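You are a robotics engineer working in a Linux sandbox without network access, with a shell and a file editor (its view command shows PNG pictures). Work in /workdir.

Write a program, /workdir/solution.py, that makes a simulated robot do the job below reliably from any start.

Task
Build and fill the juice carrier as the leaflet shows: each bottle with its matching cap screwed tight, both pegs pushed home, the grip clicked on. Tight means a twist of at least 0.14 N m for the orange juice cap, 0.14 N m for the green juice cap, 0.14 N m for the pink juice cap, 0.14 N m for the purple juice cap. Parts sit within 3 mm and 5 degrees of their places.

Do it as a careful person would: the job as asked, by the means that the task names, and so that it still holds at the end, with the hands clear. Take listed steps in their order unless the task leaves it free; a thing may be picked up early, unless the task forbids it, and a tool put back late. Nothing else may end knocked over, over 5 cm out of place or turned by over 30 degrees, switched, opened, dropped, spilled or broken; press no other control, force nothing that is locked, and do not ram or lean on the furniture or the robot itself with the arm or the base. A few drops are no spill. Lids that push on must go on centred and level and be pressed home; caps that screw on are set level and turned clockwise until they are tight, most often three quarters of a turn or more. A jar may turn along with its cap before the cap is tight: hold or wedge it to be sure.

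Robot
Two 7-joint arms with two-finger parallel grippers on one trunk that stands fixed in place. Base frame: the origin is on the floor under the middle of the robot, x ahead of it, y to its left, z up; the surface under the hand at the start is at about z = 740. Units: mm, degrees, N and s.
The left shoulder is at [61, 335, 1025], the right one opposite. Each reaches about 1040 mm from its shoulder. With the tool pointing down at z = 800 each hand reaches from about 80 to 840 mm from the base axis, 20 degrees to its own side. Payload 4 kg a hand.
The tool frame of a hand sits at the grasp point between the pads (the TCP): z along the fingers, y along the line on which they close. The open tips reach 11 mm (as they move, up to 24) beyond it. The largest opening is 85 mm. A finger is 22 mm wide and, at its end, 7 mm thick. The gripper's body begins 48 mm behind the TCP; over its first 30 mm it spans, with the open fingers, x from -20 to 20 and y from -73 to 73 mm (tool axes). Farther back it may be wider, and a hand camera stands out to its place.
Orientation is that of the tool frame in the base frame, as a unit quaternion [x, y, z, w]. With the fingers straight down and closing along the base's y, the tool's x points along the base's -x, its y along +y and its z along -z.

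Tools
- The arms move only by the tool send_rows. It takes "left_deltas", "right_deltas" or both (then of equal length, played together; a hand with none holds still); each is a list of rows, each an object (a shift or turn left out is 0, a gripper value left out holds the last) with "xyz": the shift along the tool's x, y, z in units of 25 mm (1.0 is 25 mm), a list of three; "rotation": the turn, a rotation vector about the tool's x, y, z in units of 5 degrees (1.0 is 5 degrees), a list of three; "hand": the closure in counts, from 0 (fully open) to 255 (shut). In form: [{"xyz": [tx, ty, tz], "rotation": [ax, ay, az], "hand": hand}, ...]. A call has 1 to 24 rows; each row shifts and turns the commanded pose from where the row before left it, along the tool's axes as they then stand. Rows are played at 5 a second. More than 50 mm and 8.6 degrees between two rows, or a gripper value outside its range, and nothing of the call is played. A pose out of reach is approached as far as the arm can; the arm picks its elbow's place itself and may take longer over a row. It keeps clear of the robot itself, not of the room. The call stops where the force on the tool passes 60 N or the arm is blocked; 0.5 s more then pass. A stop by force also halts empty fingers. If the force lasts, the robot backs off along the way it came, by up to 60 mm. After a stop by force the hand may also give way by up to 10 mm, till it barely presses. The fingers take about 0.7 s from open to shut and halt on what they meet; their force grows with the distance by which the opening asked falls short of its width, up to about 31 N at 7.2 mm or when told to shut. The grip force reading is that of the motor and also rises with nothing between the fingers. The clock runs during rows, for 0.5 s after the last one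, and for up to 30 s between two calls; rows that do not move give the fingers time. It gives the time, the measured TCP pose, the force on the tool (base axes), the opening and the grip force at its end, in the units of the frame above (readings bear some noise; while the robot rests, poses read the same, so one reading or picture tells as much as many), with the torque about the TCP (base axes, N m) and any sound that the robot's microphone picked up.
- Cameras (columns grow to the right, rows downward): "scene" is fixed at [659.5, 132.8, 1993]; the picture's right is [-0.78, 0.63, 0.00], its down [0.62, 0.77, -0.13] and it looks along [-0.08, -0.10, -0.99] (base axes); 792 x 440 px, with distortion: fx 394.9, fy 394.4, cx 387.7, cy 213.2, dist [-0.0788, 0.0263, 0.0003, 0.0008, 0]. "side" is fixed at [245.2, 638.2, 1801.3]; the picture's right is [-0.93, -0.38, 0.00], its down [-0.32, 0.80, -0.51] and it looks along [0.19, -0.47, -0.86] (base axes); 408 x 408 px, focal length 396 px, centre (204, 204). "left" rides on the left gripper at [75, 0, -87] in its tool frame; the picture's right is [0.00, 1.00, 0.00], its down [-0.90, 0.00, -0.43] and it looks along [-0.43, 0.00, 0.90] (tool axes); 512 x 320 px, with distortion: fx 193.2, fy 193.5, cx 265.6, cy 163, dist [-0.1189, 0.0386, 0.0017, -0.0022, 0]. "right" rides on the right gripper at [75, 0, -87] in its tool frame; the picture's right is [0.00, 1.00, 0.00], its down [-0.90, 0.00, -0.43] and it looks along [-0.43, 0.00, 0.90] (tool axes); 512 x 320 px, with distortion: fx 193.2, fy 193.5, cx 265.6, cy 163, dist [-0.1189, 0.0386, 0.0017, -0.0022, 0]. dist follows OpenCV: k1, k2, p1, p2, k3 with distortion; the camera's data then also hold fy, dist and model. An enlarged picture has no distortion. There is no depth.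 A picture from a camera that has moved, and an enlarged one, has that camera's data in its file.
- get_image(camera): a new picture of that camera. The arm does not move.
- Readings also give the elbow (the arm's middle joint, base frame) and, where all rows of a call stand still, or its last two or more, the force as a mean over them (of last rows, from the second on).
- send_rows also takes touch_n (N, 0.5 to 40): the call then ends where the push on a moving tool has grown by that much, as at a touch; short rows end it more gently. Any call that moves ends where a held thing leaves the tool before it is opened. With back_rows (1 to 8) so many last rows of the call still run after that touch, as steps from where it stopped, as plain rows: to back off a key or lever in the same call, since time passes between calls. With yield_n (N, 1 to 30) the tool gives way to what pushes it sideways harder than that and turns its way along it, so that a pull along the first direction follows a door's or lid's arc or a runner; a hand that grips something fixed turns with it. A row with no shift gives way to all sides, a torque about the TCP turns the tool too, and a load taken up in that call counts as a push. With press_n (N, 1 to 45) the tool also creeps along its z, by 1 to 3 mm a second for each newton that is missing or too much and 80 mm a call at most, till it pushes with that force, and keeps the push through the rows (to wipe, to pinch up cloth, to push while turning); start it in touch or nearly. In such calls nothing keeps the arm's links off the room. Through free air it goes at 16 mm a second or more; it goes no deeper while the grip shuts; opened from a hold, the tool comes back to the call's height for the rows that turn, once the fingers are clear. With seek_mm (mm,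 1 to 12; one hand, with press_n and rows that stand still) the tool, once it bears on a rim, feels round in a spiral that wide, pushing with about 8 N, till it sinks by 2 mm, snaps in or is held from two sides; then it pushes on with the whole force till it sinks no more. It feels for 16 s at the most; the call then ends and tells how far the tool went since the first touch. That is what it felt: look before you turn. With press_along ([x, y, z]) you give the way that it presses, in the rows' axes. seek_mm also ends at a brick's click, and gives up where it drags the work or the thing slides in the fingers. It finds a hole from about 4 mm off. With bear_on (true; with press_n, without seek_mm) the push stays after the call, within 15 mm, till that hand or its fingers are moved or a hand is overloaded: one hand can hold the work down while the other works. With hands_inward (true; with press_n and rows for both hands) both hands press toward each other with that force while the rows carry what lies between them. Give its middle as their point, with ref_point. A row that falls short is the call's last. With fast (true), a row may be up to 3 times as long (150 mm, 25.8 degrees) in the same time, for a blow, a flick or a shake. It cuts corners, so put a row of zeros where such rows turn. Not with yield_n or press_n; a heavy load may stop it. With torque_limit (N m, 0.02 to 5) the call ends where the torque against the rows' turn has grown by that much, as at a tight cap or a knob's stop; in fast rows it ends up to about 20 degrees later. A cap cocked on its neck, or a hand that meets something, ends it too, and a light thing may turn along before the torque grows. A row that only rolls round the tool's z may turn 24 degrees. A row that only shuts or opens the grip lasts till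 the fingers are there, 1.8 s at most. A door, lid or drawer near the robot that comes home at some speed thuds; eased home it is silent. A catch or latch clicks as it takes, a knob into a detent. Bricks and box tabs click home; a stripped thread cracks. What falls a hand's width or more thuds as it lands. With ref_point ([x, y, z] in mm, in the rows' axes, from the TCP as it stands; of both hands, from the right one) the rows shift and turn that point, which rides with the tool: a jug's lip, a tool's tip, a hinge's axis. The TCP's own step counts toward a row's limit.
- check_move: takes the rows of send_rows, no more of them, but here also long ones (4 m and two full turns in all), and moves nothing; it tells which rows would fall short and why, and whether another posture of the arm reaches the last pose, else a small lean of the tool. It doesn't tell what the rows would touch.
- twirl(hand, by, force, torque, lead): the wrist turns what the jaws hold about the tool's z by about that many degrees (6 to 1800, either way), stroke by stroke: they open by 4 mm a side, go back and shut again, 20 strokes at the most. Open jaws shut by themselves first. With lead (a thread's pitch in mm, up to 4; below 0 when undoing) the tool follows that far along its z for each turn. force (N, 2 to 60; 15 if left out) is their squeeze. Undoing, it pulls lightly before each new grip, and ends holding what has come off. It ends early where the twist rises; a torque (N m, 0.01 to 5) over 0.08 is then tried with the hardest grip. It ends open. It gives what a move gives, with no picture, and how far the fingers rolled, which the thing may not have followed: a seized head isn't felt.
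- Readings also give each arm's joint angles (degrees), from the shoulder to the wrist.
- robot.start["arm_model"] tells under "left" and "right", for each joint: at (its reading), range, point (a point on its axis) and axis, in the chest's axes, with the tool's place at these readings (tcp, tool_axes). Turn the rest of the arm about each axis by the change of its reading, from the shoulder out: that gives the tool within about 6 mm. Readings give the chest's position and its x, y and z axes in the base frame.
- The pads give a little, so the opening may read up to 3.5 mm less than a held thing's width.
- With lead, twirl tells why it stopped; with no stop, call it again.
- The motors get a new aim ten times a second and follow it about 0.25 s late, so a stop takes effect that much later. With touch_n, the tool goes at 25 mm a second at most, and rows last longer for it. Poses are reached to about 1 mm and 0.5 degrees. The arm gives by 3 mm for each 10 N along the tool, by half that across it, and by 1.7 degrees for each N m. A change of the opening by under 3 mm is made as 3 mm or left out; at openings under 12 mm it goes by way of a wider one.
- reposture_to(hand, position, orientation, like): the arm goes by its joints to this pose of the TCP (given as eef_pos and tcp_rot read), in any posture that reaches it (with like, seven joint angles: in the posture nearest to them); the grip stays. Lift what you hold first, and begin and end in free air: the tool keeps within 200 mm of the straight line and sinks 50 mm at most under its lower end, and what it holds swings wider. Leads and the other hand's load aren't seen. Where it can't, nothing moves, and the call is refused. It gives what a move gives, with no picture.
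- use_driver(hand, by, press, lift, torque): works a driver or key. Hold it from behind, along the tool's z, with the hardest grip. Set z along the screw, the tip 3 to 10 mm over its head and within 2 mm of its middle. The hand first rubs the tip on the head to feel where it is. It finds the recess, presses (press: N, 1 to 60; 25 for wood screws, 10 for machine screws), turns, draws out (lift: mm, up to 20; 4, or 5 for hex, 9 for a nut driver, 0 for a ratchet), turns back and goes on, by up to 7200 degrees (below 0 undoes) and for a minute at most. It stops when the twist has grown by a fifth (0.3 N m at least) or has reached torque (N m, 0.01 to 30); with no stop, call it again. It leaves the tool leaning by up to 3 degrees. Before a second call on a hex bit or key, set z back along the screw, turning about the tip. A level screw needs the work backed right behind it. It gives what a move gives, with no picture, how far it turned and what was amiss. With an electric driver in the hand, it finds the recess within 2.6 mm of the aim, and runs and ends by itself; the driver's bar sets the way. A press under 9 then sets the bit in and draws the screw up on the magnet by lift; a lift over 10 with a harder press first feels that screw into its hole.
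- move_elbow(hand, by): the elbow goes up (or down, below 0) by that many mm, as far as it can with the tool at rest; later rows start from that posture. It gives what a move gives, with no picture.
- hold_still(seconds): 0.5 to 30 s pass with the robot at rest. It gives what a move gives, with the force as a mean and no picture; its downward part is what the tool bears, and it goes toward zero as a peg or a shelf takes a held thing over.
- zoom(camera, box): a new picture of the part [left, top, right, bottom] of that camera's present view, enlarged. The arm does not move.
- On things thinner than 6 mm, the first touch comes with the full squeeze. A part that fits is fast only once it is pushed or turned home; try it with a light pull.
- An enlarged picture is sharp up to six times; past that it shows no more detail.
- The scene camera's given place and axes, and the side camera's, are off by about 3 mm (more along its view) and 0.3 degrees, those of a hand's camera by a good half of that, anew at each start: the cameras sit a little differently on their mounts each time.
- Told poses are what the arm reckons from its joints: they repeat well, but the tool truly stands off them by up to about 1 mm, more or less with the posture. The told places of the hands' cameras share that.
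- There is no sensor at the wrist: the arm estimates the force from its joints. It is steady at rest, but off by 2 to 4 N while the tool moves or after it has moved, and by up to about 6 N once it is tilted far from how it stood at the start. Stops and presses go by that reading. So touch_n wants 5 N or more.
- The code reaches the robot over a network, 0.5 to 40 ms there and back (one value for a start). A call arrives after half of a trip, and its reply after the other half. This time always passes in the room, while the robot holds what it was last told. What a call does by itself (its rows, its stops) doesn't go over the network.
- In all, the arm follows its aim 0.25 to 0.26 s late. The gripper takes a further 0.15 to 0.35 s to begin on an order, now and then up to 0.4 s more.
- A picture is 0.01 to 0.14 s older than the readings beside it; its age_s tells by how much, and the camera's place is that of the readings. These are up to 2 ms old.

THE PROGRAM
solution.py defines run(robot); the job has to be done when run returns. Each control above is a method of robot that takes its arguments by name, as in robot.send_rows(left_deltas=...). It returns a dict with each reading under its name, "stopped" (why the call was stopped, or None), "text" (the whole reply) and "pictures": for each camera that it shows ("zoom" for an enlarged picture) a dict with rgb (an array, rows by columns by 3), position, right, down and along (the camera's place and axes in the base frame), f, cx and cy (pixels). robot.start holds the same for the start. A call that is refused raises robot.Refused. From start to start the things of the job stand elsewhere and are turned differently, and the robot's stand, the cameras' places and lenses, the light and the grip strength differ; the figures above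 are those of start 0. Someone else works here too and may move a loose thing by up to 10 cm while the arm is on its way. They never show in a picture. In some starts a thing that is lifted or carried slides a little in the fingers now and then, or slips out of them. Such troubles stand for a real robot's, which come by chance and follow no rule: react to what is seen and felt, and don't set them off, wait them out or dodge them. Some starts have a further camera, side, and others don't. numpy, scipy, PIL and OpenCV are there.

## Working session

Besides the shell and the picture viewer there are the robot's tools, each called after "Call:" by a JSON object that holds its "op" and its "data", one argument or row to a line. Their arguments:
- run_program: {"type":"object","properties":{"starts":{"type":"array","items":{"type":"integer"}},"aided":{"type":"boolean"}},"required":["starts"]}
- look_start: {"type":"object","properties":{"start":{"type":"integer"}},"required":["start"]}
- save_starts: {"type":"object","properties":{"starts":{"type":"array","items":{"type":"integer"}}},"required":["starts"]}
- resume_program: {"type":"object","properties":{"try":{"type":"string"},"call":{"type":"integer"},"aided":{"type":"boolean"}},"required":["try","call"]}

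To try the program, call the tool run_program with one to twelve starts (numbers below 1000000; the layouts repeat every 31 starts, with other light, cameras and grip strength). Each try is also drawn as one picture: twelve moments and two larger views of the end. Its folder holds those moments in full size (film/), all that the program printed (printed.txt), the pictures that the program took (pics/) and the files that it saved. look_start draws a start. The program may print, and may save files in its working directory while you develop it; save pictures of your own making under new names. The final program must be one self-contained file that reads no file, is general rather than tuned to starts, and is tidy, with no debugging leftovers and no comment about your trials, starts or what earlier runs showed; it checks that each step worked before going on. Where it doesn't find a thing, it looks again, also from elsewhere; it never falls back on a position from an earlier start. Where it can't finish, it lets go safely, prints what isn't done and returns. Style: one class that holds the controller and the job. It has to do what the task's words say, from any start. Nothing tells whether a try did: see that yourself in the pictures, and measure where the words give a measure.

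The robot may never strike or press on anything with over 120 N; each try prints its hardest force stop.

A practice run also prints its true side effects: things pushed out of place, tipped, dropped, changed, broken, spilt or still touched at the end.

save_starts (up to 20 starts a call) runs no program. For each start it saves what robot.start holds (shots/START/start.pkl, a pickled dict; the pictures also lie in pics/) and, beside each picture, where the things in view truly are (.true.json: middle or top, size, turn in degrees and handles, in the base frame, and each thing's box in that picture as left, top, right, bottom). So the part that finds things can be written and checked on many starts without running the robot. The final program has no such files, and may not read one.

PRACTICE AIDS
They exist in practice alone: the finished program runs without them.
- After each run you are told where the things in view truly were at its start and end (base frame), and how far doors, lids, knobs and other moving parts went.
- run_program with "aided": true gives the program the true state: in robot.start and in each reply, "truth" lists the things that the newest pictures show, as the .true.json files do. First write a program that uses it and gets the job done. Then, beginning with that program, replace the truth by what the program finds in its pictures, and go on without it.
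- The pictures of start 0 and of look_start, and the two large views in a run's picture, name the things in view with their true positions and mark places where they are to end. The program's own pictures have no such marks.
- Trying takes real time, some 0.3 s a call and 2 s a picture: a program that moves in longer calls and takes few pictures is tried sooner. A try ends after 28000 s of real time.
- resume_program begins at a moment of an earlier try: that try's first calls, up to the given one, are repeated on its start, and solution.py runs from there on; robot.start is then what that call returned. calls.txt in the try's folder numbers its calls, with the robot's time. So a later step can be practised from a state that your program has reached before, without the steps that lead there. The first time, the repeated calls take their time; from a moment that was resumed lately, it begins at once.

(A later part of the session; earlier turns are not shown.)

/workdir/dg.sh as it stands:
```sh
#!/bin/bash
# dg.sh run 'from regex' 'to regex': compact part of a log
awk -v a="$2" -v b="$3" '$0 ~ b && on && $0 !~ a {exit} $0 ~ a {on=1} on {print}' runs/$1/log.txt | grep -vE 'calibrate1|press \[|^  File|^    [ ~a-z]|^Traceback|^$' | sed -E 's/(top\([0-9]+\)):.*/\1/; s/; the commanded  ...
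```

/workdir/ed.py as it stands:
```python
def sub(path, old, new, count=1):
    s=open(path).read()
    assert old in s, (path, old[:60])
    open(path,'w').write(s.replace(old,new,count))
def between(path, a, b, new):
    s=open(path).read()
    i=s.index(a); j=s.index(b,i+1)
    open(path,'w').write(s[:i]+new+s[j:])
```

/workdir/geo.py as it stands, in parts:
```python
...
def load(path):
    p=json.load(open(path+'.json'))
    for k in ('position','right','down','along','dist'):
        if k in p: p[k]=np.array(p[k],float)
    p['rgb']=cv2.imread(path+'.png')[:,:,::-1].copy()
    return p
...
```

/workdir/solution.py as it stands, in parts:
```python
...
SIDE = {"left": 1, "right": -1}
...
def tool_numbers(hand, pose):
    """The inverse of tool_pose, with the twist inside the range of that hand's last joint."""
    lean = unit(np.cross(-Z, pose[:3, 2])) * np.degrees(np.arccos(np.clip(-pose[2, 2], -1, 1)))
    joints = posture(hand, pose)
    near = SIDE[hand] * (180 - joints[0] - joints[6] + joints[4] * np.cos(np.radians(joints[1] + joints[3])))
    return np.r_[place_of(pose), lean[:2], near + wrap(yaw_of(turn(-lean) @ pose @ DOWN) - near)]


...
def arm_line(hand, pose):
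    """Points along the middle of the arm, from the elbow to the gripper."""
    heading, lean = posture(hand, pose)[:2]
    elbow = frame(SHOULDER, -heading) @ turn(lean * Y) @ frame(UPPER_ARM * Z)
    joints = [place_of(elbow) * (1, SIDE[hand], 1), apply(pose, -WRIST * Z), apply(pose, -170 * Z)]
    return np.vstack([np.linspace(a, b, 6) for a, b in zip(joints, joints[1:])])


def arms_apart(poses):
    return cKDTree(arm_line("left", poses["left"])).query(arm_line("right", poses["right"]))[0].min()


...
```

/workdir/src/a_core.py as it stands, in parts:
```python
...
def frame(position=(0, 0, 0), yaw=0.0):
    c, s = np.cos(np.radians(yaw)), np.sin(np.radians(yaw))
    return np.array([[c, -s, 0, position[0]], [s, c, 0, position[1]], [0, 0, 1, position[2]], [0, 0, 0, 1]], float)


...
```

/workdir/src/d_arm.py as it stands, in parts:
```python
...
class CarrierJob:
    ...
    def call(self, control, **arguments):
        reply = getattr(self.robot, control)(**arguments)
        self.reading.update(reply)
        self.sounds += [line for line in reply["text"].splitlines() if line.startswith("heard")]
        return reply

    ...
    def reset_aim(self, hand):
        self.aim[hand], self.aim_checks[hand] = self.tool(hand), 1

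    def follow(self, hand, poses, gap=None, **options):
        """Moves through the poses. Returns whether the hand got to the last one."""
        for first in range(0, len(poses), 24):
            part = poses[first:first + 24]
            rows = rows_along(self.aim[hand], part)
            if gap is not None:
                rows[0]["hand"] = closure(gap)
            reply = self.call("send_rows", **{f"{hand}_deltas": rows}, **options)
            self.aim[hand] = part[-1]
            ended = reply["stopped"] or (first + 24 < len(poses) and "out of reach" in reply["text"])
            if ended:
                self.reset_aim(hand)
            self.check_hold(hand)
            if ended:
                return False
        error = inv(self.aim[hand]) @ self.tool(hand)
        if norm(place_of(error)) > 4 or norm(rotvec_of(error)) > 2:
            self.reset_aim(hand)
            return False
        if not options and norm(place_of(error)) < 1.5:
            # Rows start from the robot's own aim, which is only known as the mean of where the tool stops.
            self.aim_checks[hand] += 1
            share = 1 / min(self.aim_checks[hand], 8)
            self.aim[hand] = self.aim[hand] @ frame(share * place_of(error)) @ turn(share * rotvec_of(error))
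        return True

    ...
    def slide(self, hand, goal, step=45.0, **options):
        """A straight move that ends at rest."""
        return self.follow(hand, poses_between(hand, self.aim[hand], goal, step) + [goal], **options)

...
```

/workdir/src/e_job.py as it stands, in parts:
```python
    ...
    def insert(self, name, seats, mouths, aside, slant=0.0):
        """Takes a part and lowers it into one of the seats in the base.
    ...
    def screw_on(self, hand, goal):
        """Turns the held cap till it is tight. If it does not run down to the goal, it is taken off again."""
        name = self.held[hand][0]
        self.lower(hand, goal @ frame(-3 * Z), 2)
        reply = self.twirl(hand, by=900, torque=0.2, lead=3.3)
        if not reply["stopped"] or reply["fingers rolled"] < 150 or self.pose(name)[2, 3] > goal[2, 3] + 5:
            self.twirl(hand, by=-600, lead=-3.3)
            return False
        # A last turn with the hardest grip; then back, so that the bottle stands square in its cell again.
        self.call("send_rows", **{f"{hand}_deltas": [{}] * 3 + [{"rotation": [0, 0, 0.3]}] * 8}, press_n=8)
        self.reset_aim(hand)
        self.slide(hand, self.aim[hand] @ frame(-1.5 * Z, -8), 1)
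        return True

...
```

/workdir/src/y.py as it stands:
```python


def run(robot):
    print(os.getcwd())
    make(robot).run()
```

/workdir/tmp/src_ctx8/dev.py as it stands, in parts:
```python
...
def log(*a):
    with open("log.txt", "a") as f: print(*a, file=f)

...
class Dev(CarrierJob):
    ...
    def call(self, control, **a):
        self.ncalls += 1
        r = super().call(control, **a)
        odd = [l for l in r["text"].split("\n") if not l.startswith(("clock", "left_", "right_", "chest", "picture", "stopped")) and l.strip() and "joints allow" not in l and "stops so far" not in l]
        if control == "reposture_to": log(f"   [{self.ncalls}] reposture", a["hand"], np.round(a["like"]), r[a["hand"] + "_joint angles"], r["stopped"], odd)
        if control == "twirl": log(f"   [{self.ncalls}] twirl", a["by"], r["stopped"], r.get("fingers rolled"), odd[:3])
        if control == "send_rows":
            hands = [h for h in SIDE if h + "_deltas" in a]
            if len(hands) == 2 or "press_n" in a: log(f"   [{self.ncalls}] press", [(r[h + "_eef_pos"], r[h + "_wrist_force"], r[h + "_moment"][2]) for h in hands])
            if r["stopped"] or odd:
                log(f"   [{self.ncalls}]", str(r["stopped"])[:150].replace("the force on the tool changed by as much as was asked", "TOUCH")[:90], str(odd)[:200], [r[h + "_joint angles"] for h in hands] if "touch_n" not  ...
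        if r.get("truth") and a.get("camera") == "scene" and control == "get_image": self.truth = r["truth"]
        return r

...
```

View /workdir/runs/038_start11/film.png

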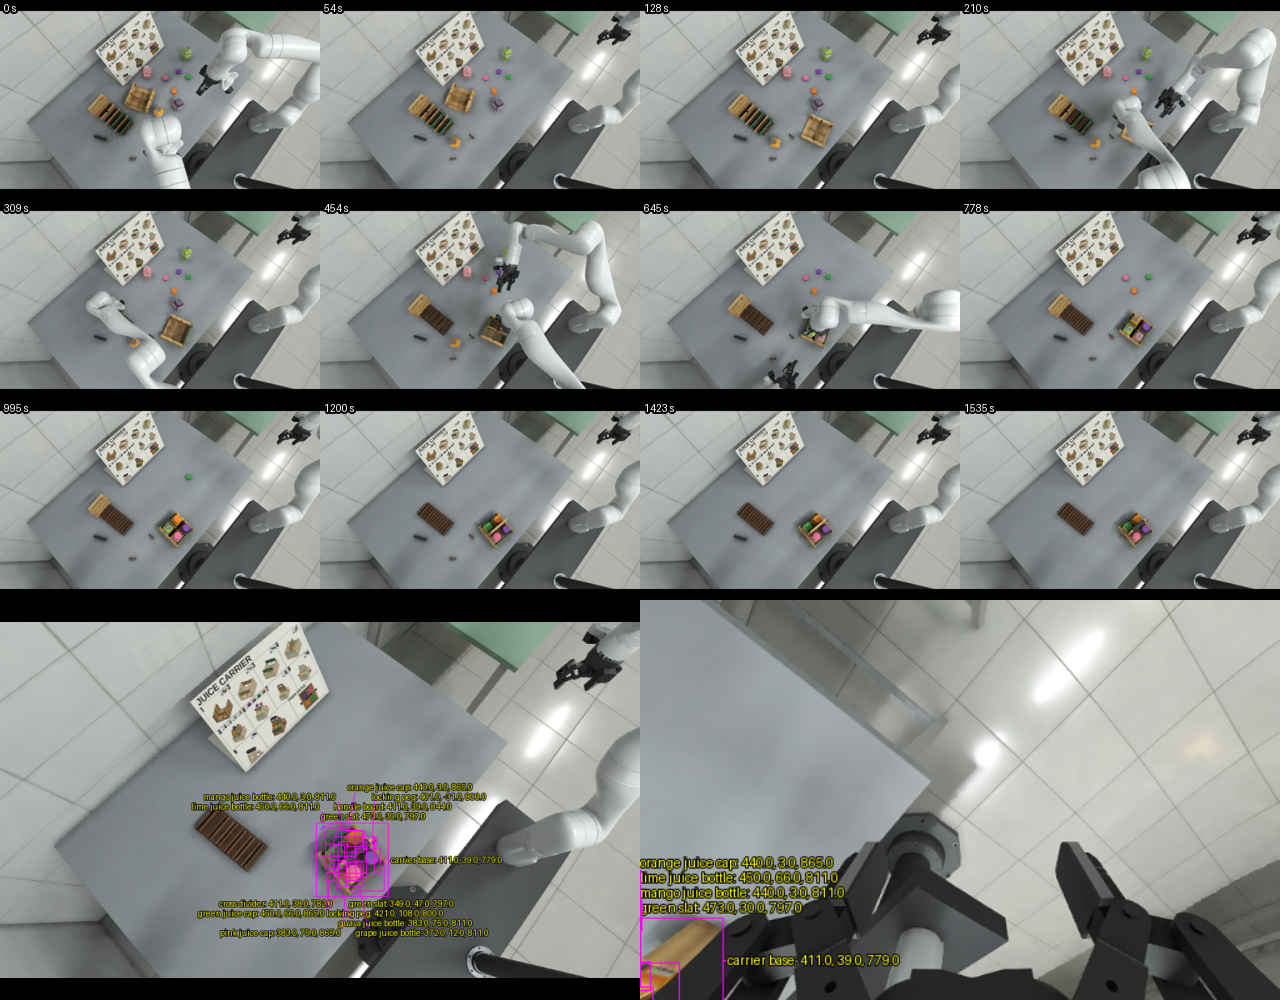

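```bash
cd /workdir && ./dg.sh 038_start11 '== peg 1' '== peg 2' 170 | head -22; ./dg.sh 038_start15 '== peg 1' '== peg 2' 170 | head -14; ./dg.sh 038_start3 '== placing' '== plain slat 1' 170 | head -40; cat lg.sh
```

```text
== peg 1 call 548 clock 1168.9
 [552] reposture right [56. 21. 0. 72. 0. 87. 15.] [54.6, 20.7, -0.7, 72.7, 0.0, 86.3, 15.8] None []
 f129 top(14)
 take peg 1 left [497. 344. 769. -21. 19. 228.] [-12. 53. 0. 85. -17. 66. -25.]
 f130 inspect1 peg 1: sup 0.99/91 col 0.99 at [485.4 333.1 739.9] 49.2 d [-2.7 1.1 -0.1] [-0. -0. 1.3]
 [567] shut left 0.0 [ 2. -0.8 -0.2]
!! peg 1 RuntimeError('the fingers missed the peg 1')
== drawing back call 568 clock 1213.6
== peg 1 call 569 clock 1216.3
 f132 HUNT peg 1 at [516. 407. 760.] views 3: sup 0.84/347 col 0.97 mid [509.9 401.9 747.5] up [0. 0.01 1. ]
 f131 top(4)
 take peg 1 left [526. 420. 769. -21. 19. 228.] [-19. 58. 0. 73. -14. 75. -22.]
 f133 inspect1 peg 1: sup 0.99/91 col 0.99 at [516.3 409.3 739.8] 47.2 d [-0.6 0.3 -0.2] [ 0. -0. -0.4]
 [584] shut left 16.0 [3.3 0.2 2.1]
 f134 line_up1 base: sup 0.91/104 col 0.86 at [408.3 37.3 740.4] 82.8 d [-0.6 -0.9 -0.2] [0. 0. 0.4]
 f135 side_view1 base: sup 0.82/188 at [406.7 37.4 740.5] 82.8 d [-0. 1.6 0.1] [ 0. 0. -0.]
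 f136 check_load2 peg 1: sup 0.75/122 at [423.1 151. 794.2] 82.3 d [ 0.9 -0.1 -1.3] [ 0. -0.1 0.1]
 [594] lower short 2.0 [3.2 1.6 0.9]
 f137 fit_peg1 base: sup 0.85/109 col 0.98 at [407.8 34.5 740.3] 82.9 d [-2.8 0.2 -0.1] [0. 0. 0.1]
 [609] stopped in row 5 (right hand): the held thing left the tool
 [611] squeeze short -1.0
== peg 1 call 499 clock 1125.8
 [502] None ["right hand out of reach, approached as far as the arm can: row 1 (row 1: the arm would meet the robot's body; short by 13.0 mm and 0.0 degrees)"] [[76.3, 61
 [503] reposture right [56. 19. 0. 75. 0. 86. 15.] [56.0, 18.9, 0.4, 75.3, -0.1, 85.8, 15.7] None []
 f126 top(11)
 take peg 1 left [670. 433. 767. 0. -0. 144.] [-9. 58. 0. 66. 0. 56. 45.]
 f127 inspect1 peg 1: sup 0.95/103 col 0.99 at [668.2 433. 739.9] -36.6 d [-1.4 -1.1 -0.1] [ 0. 0. -0.6]
 [515] shut left 0.0 [ 0.5 -1.6 1.2]
!! peg 1 RuntimeError('the fingers missed the peg 1')
== drawing back call 516 clock 1170.4
== peg 1 call 517 clock 1173.1
 f129 HUNT peg 1 at [682. 495. 760.] views 3: sup 0.84/352 col 0.95 mid [675.8 505.4 747.3] up [-0.02 1. -0.03]
 f128 top(3)
 take peg 1 left [684. 499. 767. -0. 0. 140.] [-15. 61. 0. 58. -0. 61. 55.]
 f130 inspect1 peg 1: sup 0.90/103 col 0.98 at [684.3 498.3 739.9] -40.3 d [ 0.7 0.1 -0.1] [ 0. 0. -0.5]
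== placing the base call 0 clock 0.0
 [2] reposture left [ 0. 17. 0. 78. 0. 85. 15.] [-0.5, 17.4, 0.2, 77.6, 0.0, 85.0, 15.8] None []
 f001 top(9)
 f002 inspect1 base: sup 0.92/705 col 0.99 at [640.9 121.5 739.1] 173.4 d [ 0.5 -3.2 -0.9] [-0. 0. 0.5]
 take orange bottle left [557. -50. 866. -0. 0. 56.] [38. 52. 0. 58. -0. 70. 86.]
 f003 inspect1 orange bottle: sup 0.72/166 col 0.45 at [558.1 -51. 739.9] -2.7 d [ 0.9 -1.4 -0.1] [0. 0. 1.2]
 [17] shut left 28.9 [0.8 0.5 2.3]
 f004 check_load1 orange bottle: sup 0.89/148 at [330.4 150.5 765.5] -0.2 d [-0. 0. 0.2] [ 0.1 -0.2 0.1]
 [22] lower short 1.4 [-0.6 0.3 5.4]
 f005 top(5)
 take base left [577. 129. 815. 0. -0. 83.] [22. 46. 0. 81. 0. 53. 75.]
 f006 inspect1 base: sup 0.92/707 col 0.98 at [640.9 121.4 738.9] 173.4 d [ 0. 0.1 -0.2] [-0. -0. -0.]
 [35] shut left 14.0 [-0.3 0.2 0.5]
 [36] stopped in row 4 (left hand): the held thing left the tool
!! placing the base RuntimeError('the base slipped out of the fingers')
== drawing back call 36 clock 77.3
== placing the base call 37 clock 80.0
 f007 top(3)
 take base left [577. 129. 816. -0. 0. 83.] [22. 46. 0. 81. -0. 53. 75.]
 f008 inspect1 base: sup 0.92/705 col 0.98 at [641.1 122. 739.2] 173.2 d [-0.1 -0.6 -0.8] [-0. -0. 0.3]
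 [46] shut left 14.0 [-0.3 -0.5 0.9]
 f009 check_load1 base: sup 0.86/571 at [539.7 19.2 763.4] -72.0 d [-0.1 -0.1 0.7] [-0.4 -0.2 -0.1]
 [51] lower short -0.2 [ 1.3 0.5 -1.7]
 calibrated left [-0.2 0.2 -0.9] [-0.01 0.04 -0.01] [539.9 19.9 739.8]
 calibrated right [ 3.4 -1.1 -1.2] [-0.02 0.01 0.03] [539.8 20.2 739.5]
#!/bin/bash
# short digest of a run's log
for d in "$@"; do echo "#### $d: $(cat runs/$d/printed.txt | grep -v 'force stop' | head -12 | cut -c1-160 | tr '\n' '|')"; tail -1 runs/$d/log.txt; grep -E '^!!' runs/$d/log.txt | cut -c1-160 | head -12; done
```

```bash
cd /workdir && for r in 11 15 2 3; do echo "# $r"; grep -A3 "twirl" runs/038_start$r/log.txt | grep -E "twirl|press" | sed -E 's/  +/ /g' | cut -c1-200; done | head -20;  for r in 2 3; do grep -A3 "twirl" runs/038_start$r/log.txt | grep -E "press" | awk '{print $NF}'; done; ./dg.sh 038_start11 '== pressing' 'xxx' 150
```

```text
# 11
 [389] twirl 900 the twist at the wrist rose to the torque asked for 432.0 ['fingers rolled: 432.0', 'strokes: 5']
 [391] press [([377.7, -0.0, 882.8], [-0.6, 0.3, 8.7], 0.27)]
 [426] twirl 900 the twist at the wrist rose to the torque asked for 437.0 ['fingers rolled: 437.0', 'strokes: 5']
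 [428] press [([373.2, 63.4, 883.6], [-1.0, -1.4, 6.5], 0.32)]
 [464] twirl 900 the twist at the wrist rose to the torque asked for 437.0 ['fingers rolled: 437.0', 'strokes: 5']
 [466] press [([441.2, 1.2, 881.8], [-2.0, -0.2, 7.4], -0.01)]
 [500] twirl 900 the twist at the wrist rose to the torque asked for 453.0 ['fingers rolled: 453.0', 'strokes: 5']
 [502] press [([445.2, 64.8, 884.2], [-2.6, -1.8, 7.3], 0.21)]
# 15
 [352] twirl 900 the twist at the wrist rose to the torque asked for 457.0 ['fingers rolled: 457.0', 'strokes: 5']
 [354] press [([378.0, -0.6, 884.3], [-0.6, -1.4, 6.3], 0.25)]
 [387] twirl 900 the twist at the wrist rose to the torque asked for 440.0 ['fingers rolled: 440.0', 'strokes: 5']
 [389] press [([363.6, 62.3, 885.9], [-1.3, -0.3, 6.0], 0.33)]
 [422] twirl 900 the twist at the wrist rose to the torque asked for 441.0 ['fingers rolled: 441.0', 'strokes: 5']
 [424] press [([437.5, 6.4, 882.1], [-1.6, -2.8, 6.1], 0.09)]
 [456] twirl 900 the twist at the wrist rose to the torque asked for 452.0 ['fingers rolled: 452.0', 'strokes: 5']
 [458] press [([431.4, 70.2, 884.1], [-0.2, -0.8, 8.3], 0.54)]
# 2
 [355] twirl 900 the twist at the wrist rose to the torque asked for 435.0 ['fingers rolled: 435.0', 'strokes: 5']
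0.39)]
0.61)]
0.59)]
0.56)]
0.29)]
0.55)]
0.29)]
0.28)]
== pressing the pegs call 680 clock 1409.8
 f147 top(11)
 f148 misfit1 base: sup 0.79/185 col 0.92 at [411.5 38.6 740.2] 82.3 d [ 1. -2. -0.3] [0. 0. 0.2]
 f149 misfit1 peg 1: sup 1.00/32 col 0.78 at [422.5 118.5 792.4] 82.3 d [ 0.3 -0.4 -0.1] [ 0. 0. -0.1]
 f150 misfit1 base: sup 0.83/163 col 0.96 at [410.8 38.2 740.2] 81.7 d [-0.5 0.6 0. ] [ 0. 0. -0.6]
 f151 misfit1 peg 2: sup 1.00/32 col 0.85 at [399.1 -41.5 792.7] -98.2 d [ 0.3 -0.1 0.1] [0. 0. 0.1]
== grip call 697 clock 1442.1
 f152 top(3)
 take grip left [707. 379. 772. -0. 0. 206.] [ -4. 61. 0. 56. -0. 62. -22.]
 f153 inspect1 grip: sup 0.89/120 col 0.70 at [705.5 377.8 739.7] 26.4 d [-2.1 -0.3 -0.3] [0. 0. 0.2]
 [706] shut left 18.0 [ 2.7 -1.6 1.3]
 f154 line_up1 handle: sup 0.95/99 col 0.77 at [411. 38.5 752.3] -97.8 d [-0.3 0.2 0.1] [0. 0. 0.4]
 f155 side_view1 handle: sup 0.82/238 at [411.6 38.3 752.7] -97.8 d [0.2 0.6 0.4] [0. 0. 0.]
 f156 check_load2 grip: sup 0.71/255 at [436.5 33.3 949.5] -97.5 d [ 1.1 0.2 -1. ] [ 0. 0.6 -0.4]
 [717] lower short 2.5 [ 2.8 -2.4 5.3]
== clicking the grip call 719 clock 1488.9
 f157 top(9)
 f158 inspect1 grip: sup 0.84/109 col 0.77 at [411. 39.1 923.2] -97.3 d [-0.4 0. -0.2] [ 0. -0. 0.5]
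 [738] None ['heard: snap'] [[50.5, 24.2, 16.1, 91.4, -7.1, 65.1, 64.3]]
== clearing the hands call 739 clock 1526.5
```

```bash
cd /workdir && ls runs/038_start15 | grep -vE '^f[0-9]|^state' ; ls runs/038_start15/film | head -30; ls runs/038_start15/pics | tail -3; cat runs/038_start15/printed.txt; python3 - <<'E'
import json,glob
d=json.load(open(glob.glob('/workdir/shots/0/pics/*scene*.true.json')[0]))
for t in d:
    if 'mango' in t['name'] or 'base' in t['name'] or 'orange' in t['name']: print(t)
E
```

```text
calls.txt
film
film.png
log.txt
pics
printed.txt
solution.py
top.pkl
00_0s.png
01_50s.png
02_134s.png
03_205s.png
04_305s.png
05_541s.png
06_632s.png
07_848s.png
08_1058s.png
09_1232s.png
10_1439s.png
11_1524s.png
732_zoom.png
735_zoom.json
735_zoom.png
/workdir/runs/038_start15
peg 1: the fingers missed the peg 1
The carrier is built and filled.Traceback (most recent call last):
  File "<stdin>", line 4, in <module>
TypeError: string indices must be integers, not 'str'
```

```bash
cd /workdir && python3 - <<'E'
import json,glob,re
import numpy as np
d=json.load(open(glob.glob('/workdir/shots/0/pics/*scene*.true.json')[0]))
print(d.keys() if isinstance(d,dict) else '')
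for k,v in d.items():
    if k!='things': print(k,str(v)[:600])
for t in d['things']:
    if 'mango' in t['name'] or 'base' in t['name'] or 'orange' in t['name']: print(t)
for f in sorted(glob.glob('runs/03[3-7]*/log.txt')):
    now={}
    for l in open(f):
        if l.startswith('  truth:'):
            for m in re.finditer(r'([a-z +]+) \(([-\d]+), ([-\d]+), ([-\d]+), ([-\d]+)',l[8:]): now[m[1].strip()]=[int(m[k]) for k in (2,3,4,5)]
    if 'carrier base' not in now: continue
    b=now['carrier base']; a=np.radians(b[3]); R=np.array([[np.cos(a),np.sin(a)],[-np.sin(a),np.cos(a)]])
    print(f[5:16],[(k[:2],*np.abs(R@np.subtract(v[:2],b[:2])).round(1).tolist(),(v[3]-b[3]+45)%90-45) for k,v in now.items() if 'bottle' in k and v[2]==811])
E
```

```text
dict_keys(['time_s', 'things'])
time_s 0.0
{'name': 'carrier base', 'centre': [422.0, -170.0, 779.0], 'size': [143.0, 146.0, 78.0], 'yaw': -35.0, 'tilt': 0, 'foot_top_z': [740.0, 818.0], 'box': [360, 115, 410, 168]}
{'name': 'mango juice bottle', 'centre': [533.0, 94.0, 799.0], 'size': [48.0, 48.0, 118.0], 'yaw': -21.0, 'tilt': 0, 'foot_top_z': [740.0, 858.0], 'box': [401, 218, 421, 238]}
{'name': 'orange juice cap', 'centre': [571.0, -277.0, 747.0], 'size': [37.0, 37.0, 14.0], 'yaw': -49.0, 'tilt': 0, 'foot_top_z': [740.0, 754.0], 'box': [324, 142, 335, 154]}
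033_start0/ [('ma', 31.2, 33.8, -2), ('gr', 32.1, 34.3, -1), ('gu', 32.1, 34.9, -1), ('li', 32.9, 32.3, -1)]
033_start3/ [('ma', 32.4, 34.0, 1), ('gr', 32.5, 34.0, -1), ('gu', 32.7, 31.8, 0), ('li', 31.8, 32.7, 0)]
033_start5/ [('gr', 32.3, 31.7, -1), ('gu', 32.2, 34.5, -1), ('ma', 30.9, 35.2, -1), ('li', 32.1, 34.9, -1)]
033_start6/ []
034_start0/ []
034_start6/ [('gr', 32.4, 32.6, -1), ('gu', 30.6, 33.5, -1), ('ma', 31.6, 33.5, 0), ('li', 31.4, 33.6, -1)]
035_start2/ [('gr', 33.2, 34.9, -1), ('gu', 30.8, 34.1, -1), ('ma', 32.8, 34.2, -1), ('li', 31.2, 32.9, -2)]
035_start4/ [('gr', 32.8, 33.4, -2), ('gu', 32.4, 33.8, -1), ('ma', 32.4, 33.8, 0), ('li', 30.7, 34.2, -2)]
036_start1/ [('gr', 31.5, 33.6, -1), ('gu', 31.6, 35.1, -1), ('ma', 30.9, 33.8, -1)]
036_start3/ [('ma', 33.2, 33.9, 0), ('gr', 33.8, 34.2, 0), ('gu', 31.2, 33.9, -1), ('li', 30.9, 31.1, -1)]
037_start10 [('ma', 31.2, 34.7, -1), ('gr', 31.7, 32.4, -1), ('gu', 31.2, 34.7, 0), ('li', 31.8, 33.4, -1)]
037_start7/ [('gr', 31.2, 32.9, -1), ('gu', 30.8, 34.1, -1), ('ma', 30.8, 34.1, -1), ('li', 31.2, 33.9, -1)]
037_start8/ [('gr', 30.9, 31.4, -1), ('gu', 30.6, 33.0, -2), ('ma', 31.9, 35.9, -1), ('li', 30.6, 34.4, -2)]
037_start9/ [('ma', 31.7, 33.5, -2), ('gr', 32.6, 32.8, -2), ('gu', 31.7, 33.5, -1), ('li', 31.5, 31.9, -2)]
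```

```bash
cd /workdir && for r in 038_start11 038_start15 038_start2 038_start3 037_start7 037_start8 037_start9 037_start10; do echo -n "$r: "; grep -A3 "twirl" runs/$r/log.txt | grep -E "twirl|press|inspect1 base" | awk '/twirl/{printf "| %s ", $14} /press/{printf "%s ", $NF} /inspect/{printf "yaw %s%s ", $(NF-1), $NF}' | sed -E 's/-?0\.(-[0-9])/\1/g; s/[])]//g'; echo; done
```

```text
038_start11: | for 0.27 yaw -12.6 | for 0.32 yaw -4.2 | for -0.01 yaw -4.6 | for 0.21 yaw -4.4 
038_start15: | for 0.25 yaw -5. | for 0.33 yaw -6.8 | for 0.09 yaw -0.5 | for 0.54 yaw -5.8 
038_start2: | for 0.39 yaw -9.8 | for 0.61 yaw -4.7 | for 0.59 yaw -5. | for 0.56 yaw -9.9 
038_start3: | for 0.29 yaw -4.3 | for 0.55 yaw -9.6 | for 0.29 yaw -3.1 | for 0.28 yaw -1.2 
037_start7: | for 0.43 yaw -5.1 | for 0.51 yaw -6.9 | for 0.25 yaw -3.3 | for 0.4 yaw -5.5 
037_start8: | for 0.38 yaw -4.2 | for 0.59 yaw -1.5 | for 0.47 yaw -0.2 | for 0.53 yaw -7.4 
037_start9: | for 0.43 yaw -5.9 | for 0.53 yaw -4.4 | for 0.32 yaw -4.9 | for 0.23 yaw -9.5 
037_start10: | for 0.33 yaw -5.4 | for 0.24 yaw -1.5 | for 0.46 yaw -7.8 | for 0.42 yaw -6.7 
```

```bash
cd /workdir && cat > tmp/e1.py <<'E'
import sys,re; sys.path.insert(0,'/workdir')
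from ed import *
D,J,C,B='src/d_arm.py','src/e_job.py','src/c_parts.py','src/b_find.py'
between(J,'        # A last turn with the hardest grip','        return True','''        # Last turns with the hardest grip, till the twist is felt to last or the whole carrier has turned along.
        for turns in range(1, 5):
            rows = [{}] * 2 + [{"rotation": [0, 0, 0.3]}] * 4 + [{}] * 2
            twist = self.call("send_rows", **{f"{hand}_deltas": rows}, press_n=8)[f"{hand}_moment"][2]
            if turns > 1 and twist - reply[f"{hand}_moment"][2] > TIGHT:
                break
        self.reset_aim(hand)
        self.slide(hand, self.aim[hand] @ frame(-1.5 * Z, -8), 1)      # the bottle stands square in its cell again
''')
sub(J,'torque=0.2, lead=3.3','torque=TIGHT, lead=3.3')
sub(C,'KIT = [','TIGHT = 0.2                    # N m: the twist asked for, with a margin\nKIT = [')
sub('src/dev.py','r.get("fingers rolled"), odd[:3])','r.get("fingers rolled"), r[a["hand"] + "_moment"])')
E
python3 tmp/e1.py; ./build.sh dev.py y.py
```

```text
ok 1.2
```

Call:
{"op": "run_program", "data": {
  "starts": [12,13,14,16]
}}

```text
start 12: the program ran to its end; ended at 1474 s after 687 calls; force stops 0; side effects: none; picture: runs/039_start12/film.png
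truly, at the start (base frame, mm): carrier base middle [534.0, 6.0, 779.0], turned 103.0 degrees; plain slat middle [614.0, 188.0, 767.0], turned -90.0 degrees; green slat middle [579.0, 188.0, 767.0], turned -90.0 degrees; plain slat middle [684.0, 188.0, 767.0], turned -90.0 degrees; green slat middle [649.0, 188.0, 767.0], turned -90.0 degrees; cross divider middle [719.0, 187.0, 782.0], turned -90.0 degrees; handle board middle [759.0, 187.0, 844.0], turned -90.0 degrees; locking peg middle [771.0, 295.0, 748.0], turned -125.0 degrees; locking peg middle [472.0, 145.0, 748.0], turned 134.0 degrees; mango juice bottle middle [760.0, -433.0, 799.0], turned 98.0 degrees; lime juice bottle middle [522.0, -137.0, 799.0], turned -19.0 degrees; guava juice bottle middle [619.0, -512.0, 799.0], turned 55.0 degrees; grape juice bottle middle [641.0, -142.0, 799.0], turned -167.0 degrees; orange juice cap middle [414.0, -309.0, 747.0], turned -173.0 degrees; green juice cap middle [656.0, -279.0, 747.0], turned 76.0 degrees; pink juice cap middle [576.0, -261.0, 747.0], turned 146.0 degrees
truly, at the end (base frame, mm): carrier base middle [444.0, 8.0, 779.0], turned 90.0 degrees; plain slat middle [381.0, 8.0, 767.0], turned -90.0 degrees; green slat middle [381.0, 8.0, 797.0], turned -90.0 degrees; plain slat middle [506.0, 8.0, 767.0], turned -90.0 degrees; green slat middle [506.0, 8.0, 797.0], turned -90.0 degrees; cross divider middle [444.0, 8.0, 782.0], turned 0.0 degrees; handle board middle [444.0, 8.0, 844.0], turned -90.0 degrees; locking peg middle [444.0, 78.0, 800.0], turned 90.0 degrees; locking peg middle [444.0, -62.0, 800.0], turned -90.0 degrees; mango juice bottle middle [478.0, -23.0, 811.0], turned 179.0 degrees; lime juice bottle middle [478.0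, 39.0, 811.0], turned -2.0 degrees; guava juice bottle middle [410.0, 39.0, 811.0], turned 89.0 degrees; grape juice bottle middle [411.0, -23.0, 811.0], turned -92.0 degrees; orange juice cap middle [478.0, -23.0, 865.0], turned 119.0 degrees; green juice cap middle [478.0, 39.0, 865.0], turned 43.0 degrees; pink juice cap middle [410.0, 39.0, 865.0], turned -5.0 degrees
/workdir/runs/039_start12
orange cap: the fingers missed the orange cap
The carrier is built and filled.

start 13: the program ran to its end; ended at 1645 s after 799 calls; force stops 0; side effects: none; picture: runs/039_start13/film.png
truly, at the start (base frame, mm): carrier base middle [602.0, -43.0, 779.0], turned 94.0 degrees; plain slat middle [574.0, 195.0, 767.0], turned -98.0 degrees; green slat middle [539.0, 200.0, 767.0], turned -98.0 degrees; plain slat middle [643.0, 185.0, 767.0], turned -98.0 degrees; green slat middle [608.0, 190.0, 767.0], turned -98.0 degrees; cross divider middle [677.0, 180.0, 782.0], turned -98.0 degrees; handle board middle [717.0, 174.0, 844.0], turned -98.0 degrees; locking peg middle [513.0, 426.0, 748.0], turned -175.0 degrees; locking peg middle [797.0, 355.0, 748.0], turned 61.0 degrees; mango juice bottle middle [728.0, -170.0, 799.0], turned 66.0 degrees; lime juice bottle middle [632.0, -311.0, 799.0], turned 59.0 degrees; guava juice bottle middle [614.0, -207.0, 799.0], turned -61.0 degrees; grape juice bottle middle [430.0, -14.0, 799.0], turned 31.0 degrees; orange juice cap middle [699.0, -468.0, 747.0], turned 163.0 degrees; green juice cap middle [842.0, -491.0, 747.0], turned -66.0 degrees; pink juice cap middle [532.0, -170.0, 747.0], turned -170.0 degrees
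truly, at the end (base frame, mm): carrier base middle [443.0, 5.0, 779.0], turned 86.0 degrees; plain slat middle [381.0, 9.0, 767.0], turned -94.0 degrees; green slat middle [381.0, 9.0, 797.0], turned -94.0 degrees; plain slat middle [506.0, 0.0, 767.0], turned -94.0 degrees; green slat middle [506.0, 0.0, 797.0], turned -94.0 degrees; cross divider middle [443.0, 5.0, 782.0], turned -4.0 degrees; handle board middle [443.0, 5.0, 844.0], turned -94.0 degrees; locking peg middle [448.0, 75.0, 800.0], turned 86.0 degrees; locking peg middle [438.0, -65.0, 800.0], turned -94.0 degrees; mango juice bottle middle [475.0, -29.0, 811.0], turned 84.0 degrees; lime juice bottle middle [478.0, 34.0, 811.0], turned 84.0 degrees; guava juice bottle middle [412.0, 38.0, 811.0], turned -6.0 degrees; grape juice bottle middle [408.0, -25.0, 811.0], turned 85.0 degrees; orange juice cap middle [475.0, -29.0, 865.0], turned 38.0 degrees; green juice cap middle [478.0, 34.0, 865.0], turned -73.0 degrees; pink juice cap middle [412.0, 38.0, 865.0], turned 94.0 degrees
/workdir/runs/039_start13
The carrier is built and filled.

start 14: the program ran to its end; ended at 1485 s after 720 calls; force stops 0; side effects: none; picture: runs/039_start14/film.png
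truly, at the start (base frame, mm): carrier base middle [497.0, 28.0, 779.0], turned -27.0 degrees; plain slat middle [578.0, 271.0, 767.0], turned -71.0 degrees; green slat middle [545.0, 260.0, 767.0], turned -71.0 degrees; plain slat middle [644.0, 293.0, 767.0], turned -71.0 degrees; green slat middle [611.0, 282.0, 767.0], turned -71.0 degrees; cross divider middle [678.0, 305.0, 782.0], turned -71.0 degrees; handle board middle [715.0, 318.0, 844.0], turned -71.0 degrees; locking peg middle [818.0, 261.0, 748.0], turned -80.0 degrees; locking peg middle [438.0, 209.0, 748.0], turned 86.0 degrees; mango juice bottle middle [530.0, -147.0, 799.0], turned 150.0 degrees; lime juice bottle middle [701.0, -65.0, 799.0], turned -17.0 degrees; guava juice bottle middle [724.0, 116.0, 799.0], turned -107.0 degrees; grape juice bottle middle [548.0, -263.0, 799.0], turned 178.0 degrees; orange juice cap middle [448.0, -351.0, 747.0], turned -117.0 degrees; green juice cap middle [552.0, -349.0, 747.0], turned 32.0 degrees; pink juice cap middle [739.0, -203.0, 747.0], turned 149.0 degrees
truly, at the end (base frame, mm): carrier base middle [449.0, 9.0, 779.0], turned 92.0 degrees; plain slat middle [512.0, 11.0, 767.0], turned -88.0 degrees; green slat middle [512.0, 11.0, 797.0], turned -88.0 degrees; plain slat middle [386.0, 6.0, 767.0], turned -88.0 degrees; green slat middle [386.0, 6.0, 797.0], turned -88.0 degrees; cross divider middle [449.0, 8.0, 782.0], turned 2.0 degrees; handle board middle [449.0, 8.0, 844.0], turned -88.0 degrees; locking peg middle [446.0, 79.0, 799.0], turned 92.0 degrees; locking peg middle [452.0, -61.0, 800.0], turned -88.0 degrees; mango juice bottle middle [415.0, 40.0, 811.0], turned -178.0 degrees; lime juice bottle middle [418.0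, -24.0, 811.0], turned 1.0 degrees; guava juice bottle middle [483.0, -21.0, 811.0], turned -179.0 degrees; grape juice bottle middle [481.0, 41.0, 811.0], turned -89.0 degrees; orange juice cap middle [415.0, 40.0, 865.0], turned 125.0 degrees; green juice cap middle [418.0, -24.0, 865.0], turned 2.0 degrees; pink juice cap middle [483.0, -21.0, 865.0], turned 60.0 degrees
/workdir/runs/039_start14
The carrier is built and filled.

start 16: the program ran to its end; ended at 1720 s after 788 calls; force stops 0; side effects: none; picture: runs/039_start16/film.png
truly, at the start (base frame, mm): carrier base middle [648.0, 142.0, 779.0], turned -26.0 degrees; plain slat middle [597.0, 334.0, 767.0], turned -77.0 degrees; green slat middle [563.0, 326.0, 767.0], turned -77.0 degrees; plain slat middle [665.0, 349.0, 767.0], turned -77.0 degrees; green slat middle [631.0, 342.0, 767.0], turned -77.0 degrees; cross divider middle [699.0, 357.0, 782.0], turned -77.0 degrees; handle board middle [738.0, 366.0, 844.0], turned -77.0 degrees; locking peg middle [749.0, 503.0, 748.0], turned -150.0 degrees; locking peg middle [631.0, 456.0, 748.0], turned -44.0 degrees; mango juice bottle middle [426.0, 198.0, 799.0], turned 79.0 degrees; lime juice bottle middle [751.0, -364.0, 799.0], turned 164.0 degrees; guava juice bottle middle [716.0, -60.0, 799.0], turned 91.0 degrees; grape juice bottle middle [620.0, -298.0, 799.0], turned -107.0 degrees; orange juice cap middle [535.0, -125.0, 747.0], turned -47.0 degrees; green juice cap middle [769.0, -173.0, 747.0], turned 172.0 degrees; pink juice cap middle [559.0, -193.0, 747.0], turned -70.0 degrees
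truly, at the end (base frame, mm): carrier base middle [542.0, 46.0, 779.0], turned 67.0 degrees; plain slat middle [600.0, 22.0, 767.0], turned -113.0 degrees; green slat middle [600.0, 22.0, 797.0], turned -113.0 degrees; plain slat middle [485.0, 71.0, 767.0], turned -113.0 degrees; green slat middle [485.0, 70.0, 797.0], turned -113.0 degrees; cross divider middle [542.0, 46.0, 782.0], turned -23.0 degrees; handle board middle [542.0, 47.0, 844.0], turned -113.0 degrees; locking peg middle [570.0, 111.0, 800.0], turned 67.0 degrees; locking peg middle [515.0, -18.0, 800.0], turned -113.0 degrees; mango juice bottle middle [523.0, 89.0, 811.0], turned 65.0 degrees; lime juice bottle middle [499.0, 30.0, 811.0], turned 155.0 degrees; guava juice bottle middle [561.0, 3.0, 811.0], turned 65.0 degrees; grape juice bottle middle [585.0, 62.0, 811.0], turned -115.0 degrees; orange juice cap middle [523.0, 89.0, 865.0], turned -43.0 degrees; green juice cap middle [499.0, 30.0, 865.0], turned 116.0 degrees; pink juice cap middle [561.0, 3.0, 865.0], turned -35.0 degrees
/workdir/runs/039_start16
peg 2: the right hand did not get to its goal
peg 2: the right hand did not get to its goal
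The carrier is built and filled.
```

```bash
cd /workdir && cat > caps.sh <<'E'
for r in "$@"; do echo -n "$r: "; grep -A6 "twirl" runs/$r/log.txt | grep -E "twirl|press|inspect1 base" | awk '/twirl/{printf "| %s (%s) ", $(NF-3), $NF} /press/{printf "%s ", $NF} /inspect/{printf "yaw %s%s ", $(NF-1), $NF}' | sed -E 's/-?0\.(-[0-9])/\1/g; s/\]\)?//g'; echo; done
E
bash caps.sh 039_start12 039_start13 039_start14 039_start16; ./dg.sh 039_start16 '== peg 2' '== pressing' 230
```

```text
039_start12: | 442.0 (-0.05 0.31) 0.4) yaw -7.1 | 441.0 (-0.09 0.2) 0.14) yaw -1.2 | 447.0 (-0.13 0.24) 0.17) yaw -2.5 | 437.0 (-0.12 0.4) 0.26) yaw -7.2 
039_start13: | 435.0 (-0.02 0.27) 0.42) yaw -2. | 457.0 (-0.1 0.36) 0.68) yaw -8.3 | 441.0 (0.01 0.34) 0.58) yaw -5.7 | 453.0 (0.01 0.46) 0.47) yaw -5.1 
039_start14: | 441.0 (0.23 0.26) 0.62) yaw -0.8 | 457.0 (0.17 0.54) 0.36) 0.34) 0.54) yaw -9.3 | 437.0 (-0.04 0.36) 0.18) yaw -4.8 | 441.0 (-0.06 0.2) 0.41) yaw -1.7 
039_start16: | 456.0 (-0.01 0.6) 0.53) yaw -10.1 | 423.0 (0.01 0.43) 0.58) yaw -9.3 | 456.0 (0.06 0.36) 0.29) yaw -11.6 | 443.0 (0.0 0.43) 0.43) yaw -10.7 
== peg 2 call 601 clock 1311.9
 f138 top(9)
 take peg 2 left [726. 496. 769. 14. -24. 29.] [-10. 53. 0. 85. 32. 17. 132.]
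 f139 inspect1 peg 2: sup 0.78/90 col 0.97 at [740.6 497.9 739.7] -150.5 d [-0.1 5.2 -0.3] [ 0. -0. 0.5]
 [616] shut left 16.0 [-1.8 0.2 3.8]
 [622] None ['right hand out of reach, approached as far as the arm can: row 15 (row 15: the arm would meet the other arm; short by 29.0 mm and 5.0 degrees)'] [[65.5, 50.2, -13.7, 75.5, 45.4, 72.8, -10.6]]
 [626] reposture right [49. 24. 0. 68. 0. 88. 22.] [48.5, 23.6, 0.0, 68.3, -0.2, 88.0, 22.6] None []
 [627] None ['right hand out of reach, approached as far as the arm can: row 11 (row 11: the arm would meet the other arm; short by 19.0 mm and 3.0 degrees)'] [[72.3, 45.0, 4.0, 70.5, 27.1, 72.2, 6.9]]
!! peg 2 RuntimeError('the right hand did not get to its goal')
== drawing back call 627 clock 1372.7
 f140 top(5)
 f141 check_load1 peg 2: sup 0.85/39 at [455. 450.2 765.2] -0.1 d [-0. -0. 0.2] [0. 0.2 0. ]
 [640] lower short 0.8 [ 0.7 -0.3 1.2]
== peg 2 call 642 clock 1407.2
 f143 HUNT peg 2 at [453. 450. 760.] views 3: sup 0.89/338 col 0.94 mid [445.3 450.2 746.8] up [ 0. -1. 0.]
 f142 top(3)
 take peg 2 left [469. 450. 769. -0. 28. 180.] [-12. 55. 0. 80. 6. 72. 9.]
 f144 inspect1 peg 2: sup 0.98/91 col 0.98 at [455.2 450.5 739.6] 0.0 d [-0.4 0.3 -0.4] [ 0. -0. -0.2]
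 [657] shut left 16.0 [ 2. 0.6 -1.3]
 [662] None ['right hand out of reach, approached as far as the arm can: row 15 (row 15: the arm would meet the other arm; short by 28.0 mm and 4.0 degrees)'] [[76.9, 49.5, 8.3, 75.6, 29.9, 65.5, -0.6]]
 [663] None ['right hand out of reach, approached as far as the arm can: row 1 (row 1: the arm would meet the other arm; short by 38.0 mm and 0.0 degrees)'] [[77.0, 49.4, 8.3, 75.7, 29.9, 65.4, -0.6]]
 [666] reposture right [49. 25. 0. 67. 0. 89. 22.] [47.6, 24.1, -1.5, 67.6, 0.7, 88.2, 21.6] None []
 [667] None ['right hand out of reach, approached as far as the arm can: row 11 (row 11: the arm would meet the other arm; short by 21.0 mm and 3.0 degrees)'] [[71.5, 44.6, 2.6, 70.8, 28.0, 72.0, 6.5]]
!! peg 2 RuntimeError('the right hand did not get to its goal')
== drawing back call 667 clock 1466.6
 f145 top(4)
 f146 check_load1 peg 2: sup 0.90/39 at [454. 448.7 766.7] 0.1 d [-0.1 0. -0.1] [-0. 0.4 -0. ]
 [679] lower short 1.2 [ 1. 0. -1.7]
== peg 2 call 681 clock 1500.7
 f148 HUNT peg 2 at [451. 450. 760.] views 3: sup 0.82/363 col 0.96 mid [443.5 449.9 747.4] up [-0.01 -1. 0.04]
 f147 top(3)
 take peg 2 left [467. 450. 769. -0. 28. 180.] [-12. 55. 0. 81. 6. 72. 8.]
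 f149 inspect1 peg 2: sup 0.98/91 col 0.98 at [454.4 449.4 739.6] 0.3 d [ 0.5 -0.5 -0.4] [-0. -0. 0.1]
 [695] shut left 16.0 [ 1. -0.6 -1.5]
 f150 line_up1 base: sup 0.97/105 col 0.96 at [539.6 42.3 738.7] -113.7 d [-0. -1. 0.1] [ 0. -0. 0.2]
 f151 side_view1 base: sup 0.76/231 at [541.6 44. 738.8] -113.8 d [-2.4 1.2 0.1] [-0. 0. -0.]
 f152 check_load2 peg 2: sup 0.88/119 at [585.7 143.6 790.1] 66.3 d [-0.4 0.2 0.5] [-0. 0.9 -0. ]
 [705] lower short 2.8 [ 1.3 4.1 -1.1]
 f153 fit_peg1 base: sup 0.97/110 col 0.96 at [537.5 38.1 738.8] -113.6 d [ 4.6 -0.2 0.1] [-0. -0. 0.2]
 [723] stopped in row 3 (right hand): the held thing left the tool
 [724] squeeze short -0.9
```

```bash
cd /workdir && cat > tmp/q5.py <<'E'
import sys,glob,pickle,time; sys.path.insert(0,'/workdir')
from solution import *
np.set_printoptions(suppress=True,precision=0,linewidth=160)
for c in (627,667):
    s=pickle.load(open(glob.glob(f'runs/039_start16/state_*_{c}.pkl')[0],'rb'))
    r=s['reading']; print({k:v for k,v in r.items() if 'angles' in k or 'elbow' in k}, {h:tool_numbers(h,s['aim'][h]) for h in SIDE},arms_apart(s['aim']))
    print([arm_line(h,s['aim'][h])[[0,5,11]] for h in SIDE])
A=[]
for f in sorted(glob.glob('runs/03[89]*/f*.pkl')):
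    d=pickle.load(open(f,'rb'))
    if len(d['views'])==2 and 'old' in d: A.append((round(arms_apart(d['tools'])),d['name'],f[5:]))
print(sorted(A)[:14],len(A))
E
python3 tmp/q5.py; grep -c "other arm" runs/03[6-9]*/log.txt | grep -v ":0"
```

```text
{'left_joint angles': [11.7, 53.5, 15.8, 73.3, -40.6, 72.2, -47.9], 'left_elbow': [393.0, 266.9, 1273.9], 'right_joint angles': [72.3, 45.0, 4.0, 70.5, 27.1, 72.2, 6.9], 'right_elbow': [155.8, -48.0, 1322.0]} {'left': array([592., 158., 820., -26.,  11., 246.]), 'right': array([384., 141., 916., -15., -25., -94.])} 192.55879227339832
[array([[ 397.,  310., 1278.],
       [ 650.,  291., 1093.],
       [ 624.,  231.,  970.]]), array([[ 160.,  -51., 1320.],
       [ 254.,  218., 1186.],
       [ 313.,  183., 1064.]])]
{'left_joint angles': [12.3, 53.7, 16.9, 73.2, -41.5, 72.5, -47.2], 'left_elbow': [394.0, 263.2, 1272.0], 'right_joint angles': [71.5, 44.6, 2.6, 70.8, 28.0, 72.0, 6.5], 'right_elbow': [159.0, -50.9, 1323.9]} {'left': array([592., 157., 820., -26.,  11., 246.]), 'right': array([385., 141., 918., -15., -25., -93.])} 191.06559275993914
[array([[ 397.,  309., 1278.],
       [ 650.,  290., 1093.],
       [ 624.,  230.,  970.]]), array([[ 161.,  -53., 1321.],
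       [ 256.,  216., 1189.],
       [ 314.,  182., 1067.]])]
[(240, 'plain slat 2', '038_start15/f029.pkl'), (241, 'green slat 2', '038_start15/f045.pkl'), (244, 'divider', '039_start13/f072.pkl'), (245, 'divider', '039_start12/f057.pkl'), (246, 'peg 2', '038_start11/f145.pkl'), (247, 'green slat 2', '039_start14/f048.pkl'), (247, 'peg 2', '038_start3/f147.pkl'), (248, 'green slat 1', '039_start12/f040.pkl'), (248, 'plain slat 1', '039_start16/f024.pkl'), (250, 'green slat 2', '039_start14/f045.pkl'), (250, 'plain slat 1', '039_start12/f021.pkl'), (250, 'plain slat 1', '039_start12/f024.pkl'), (252, 'green slat 1', '039_start12/f037.pkl'), (253, 'green slat 1', '038_start11/f043.pkl')] 212
runs/037_start7/log.txt:6
runs/039_start16/log.txt:5
```

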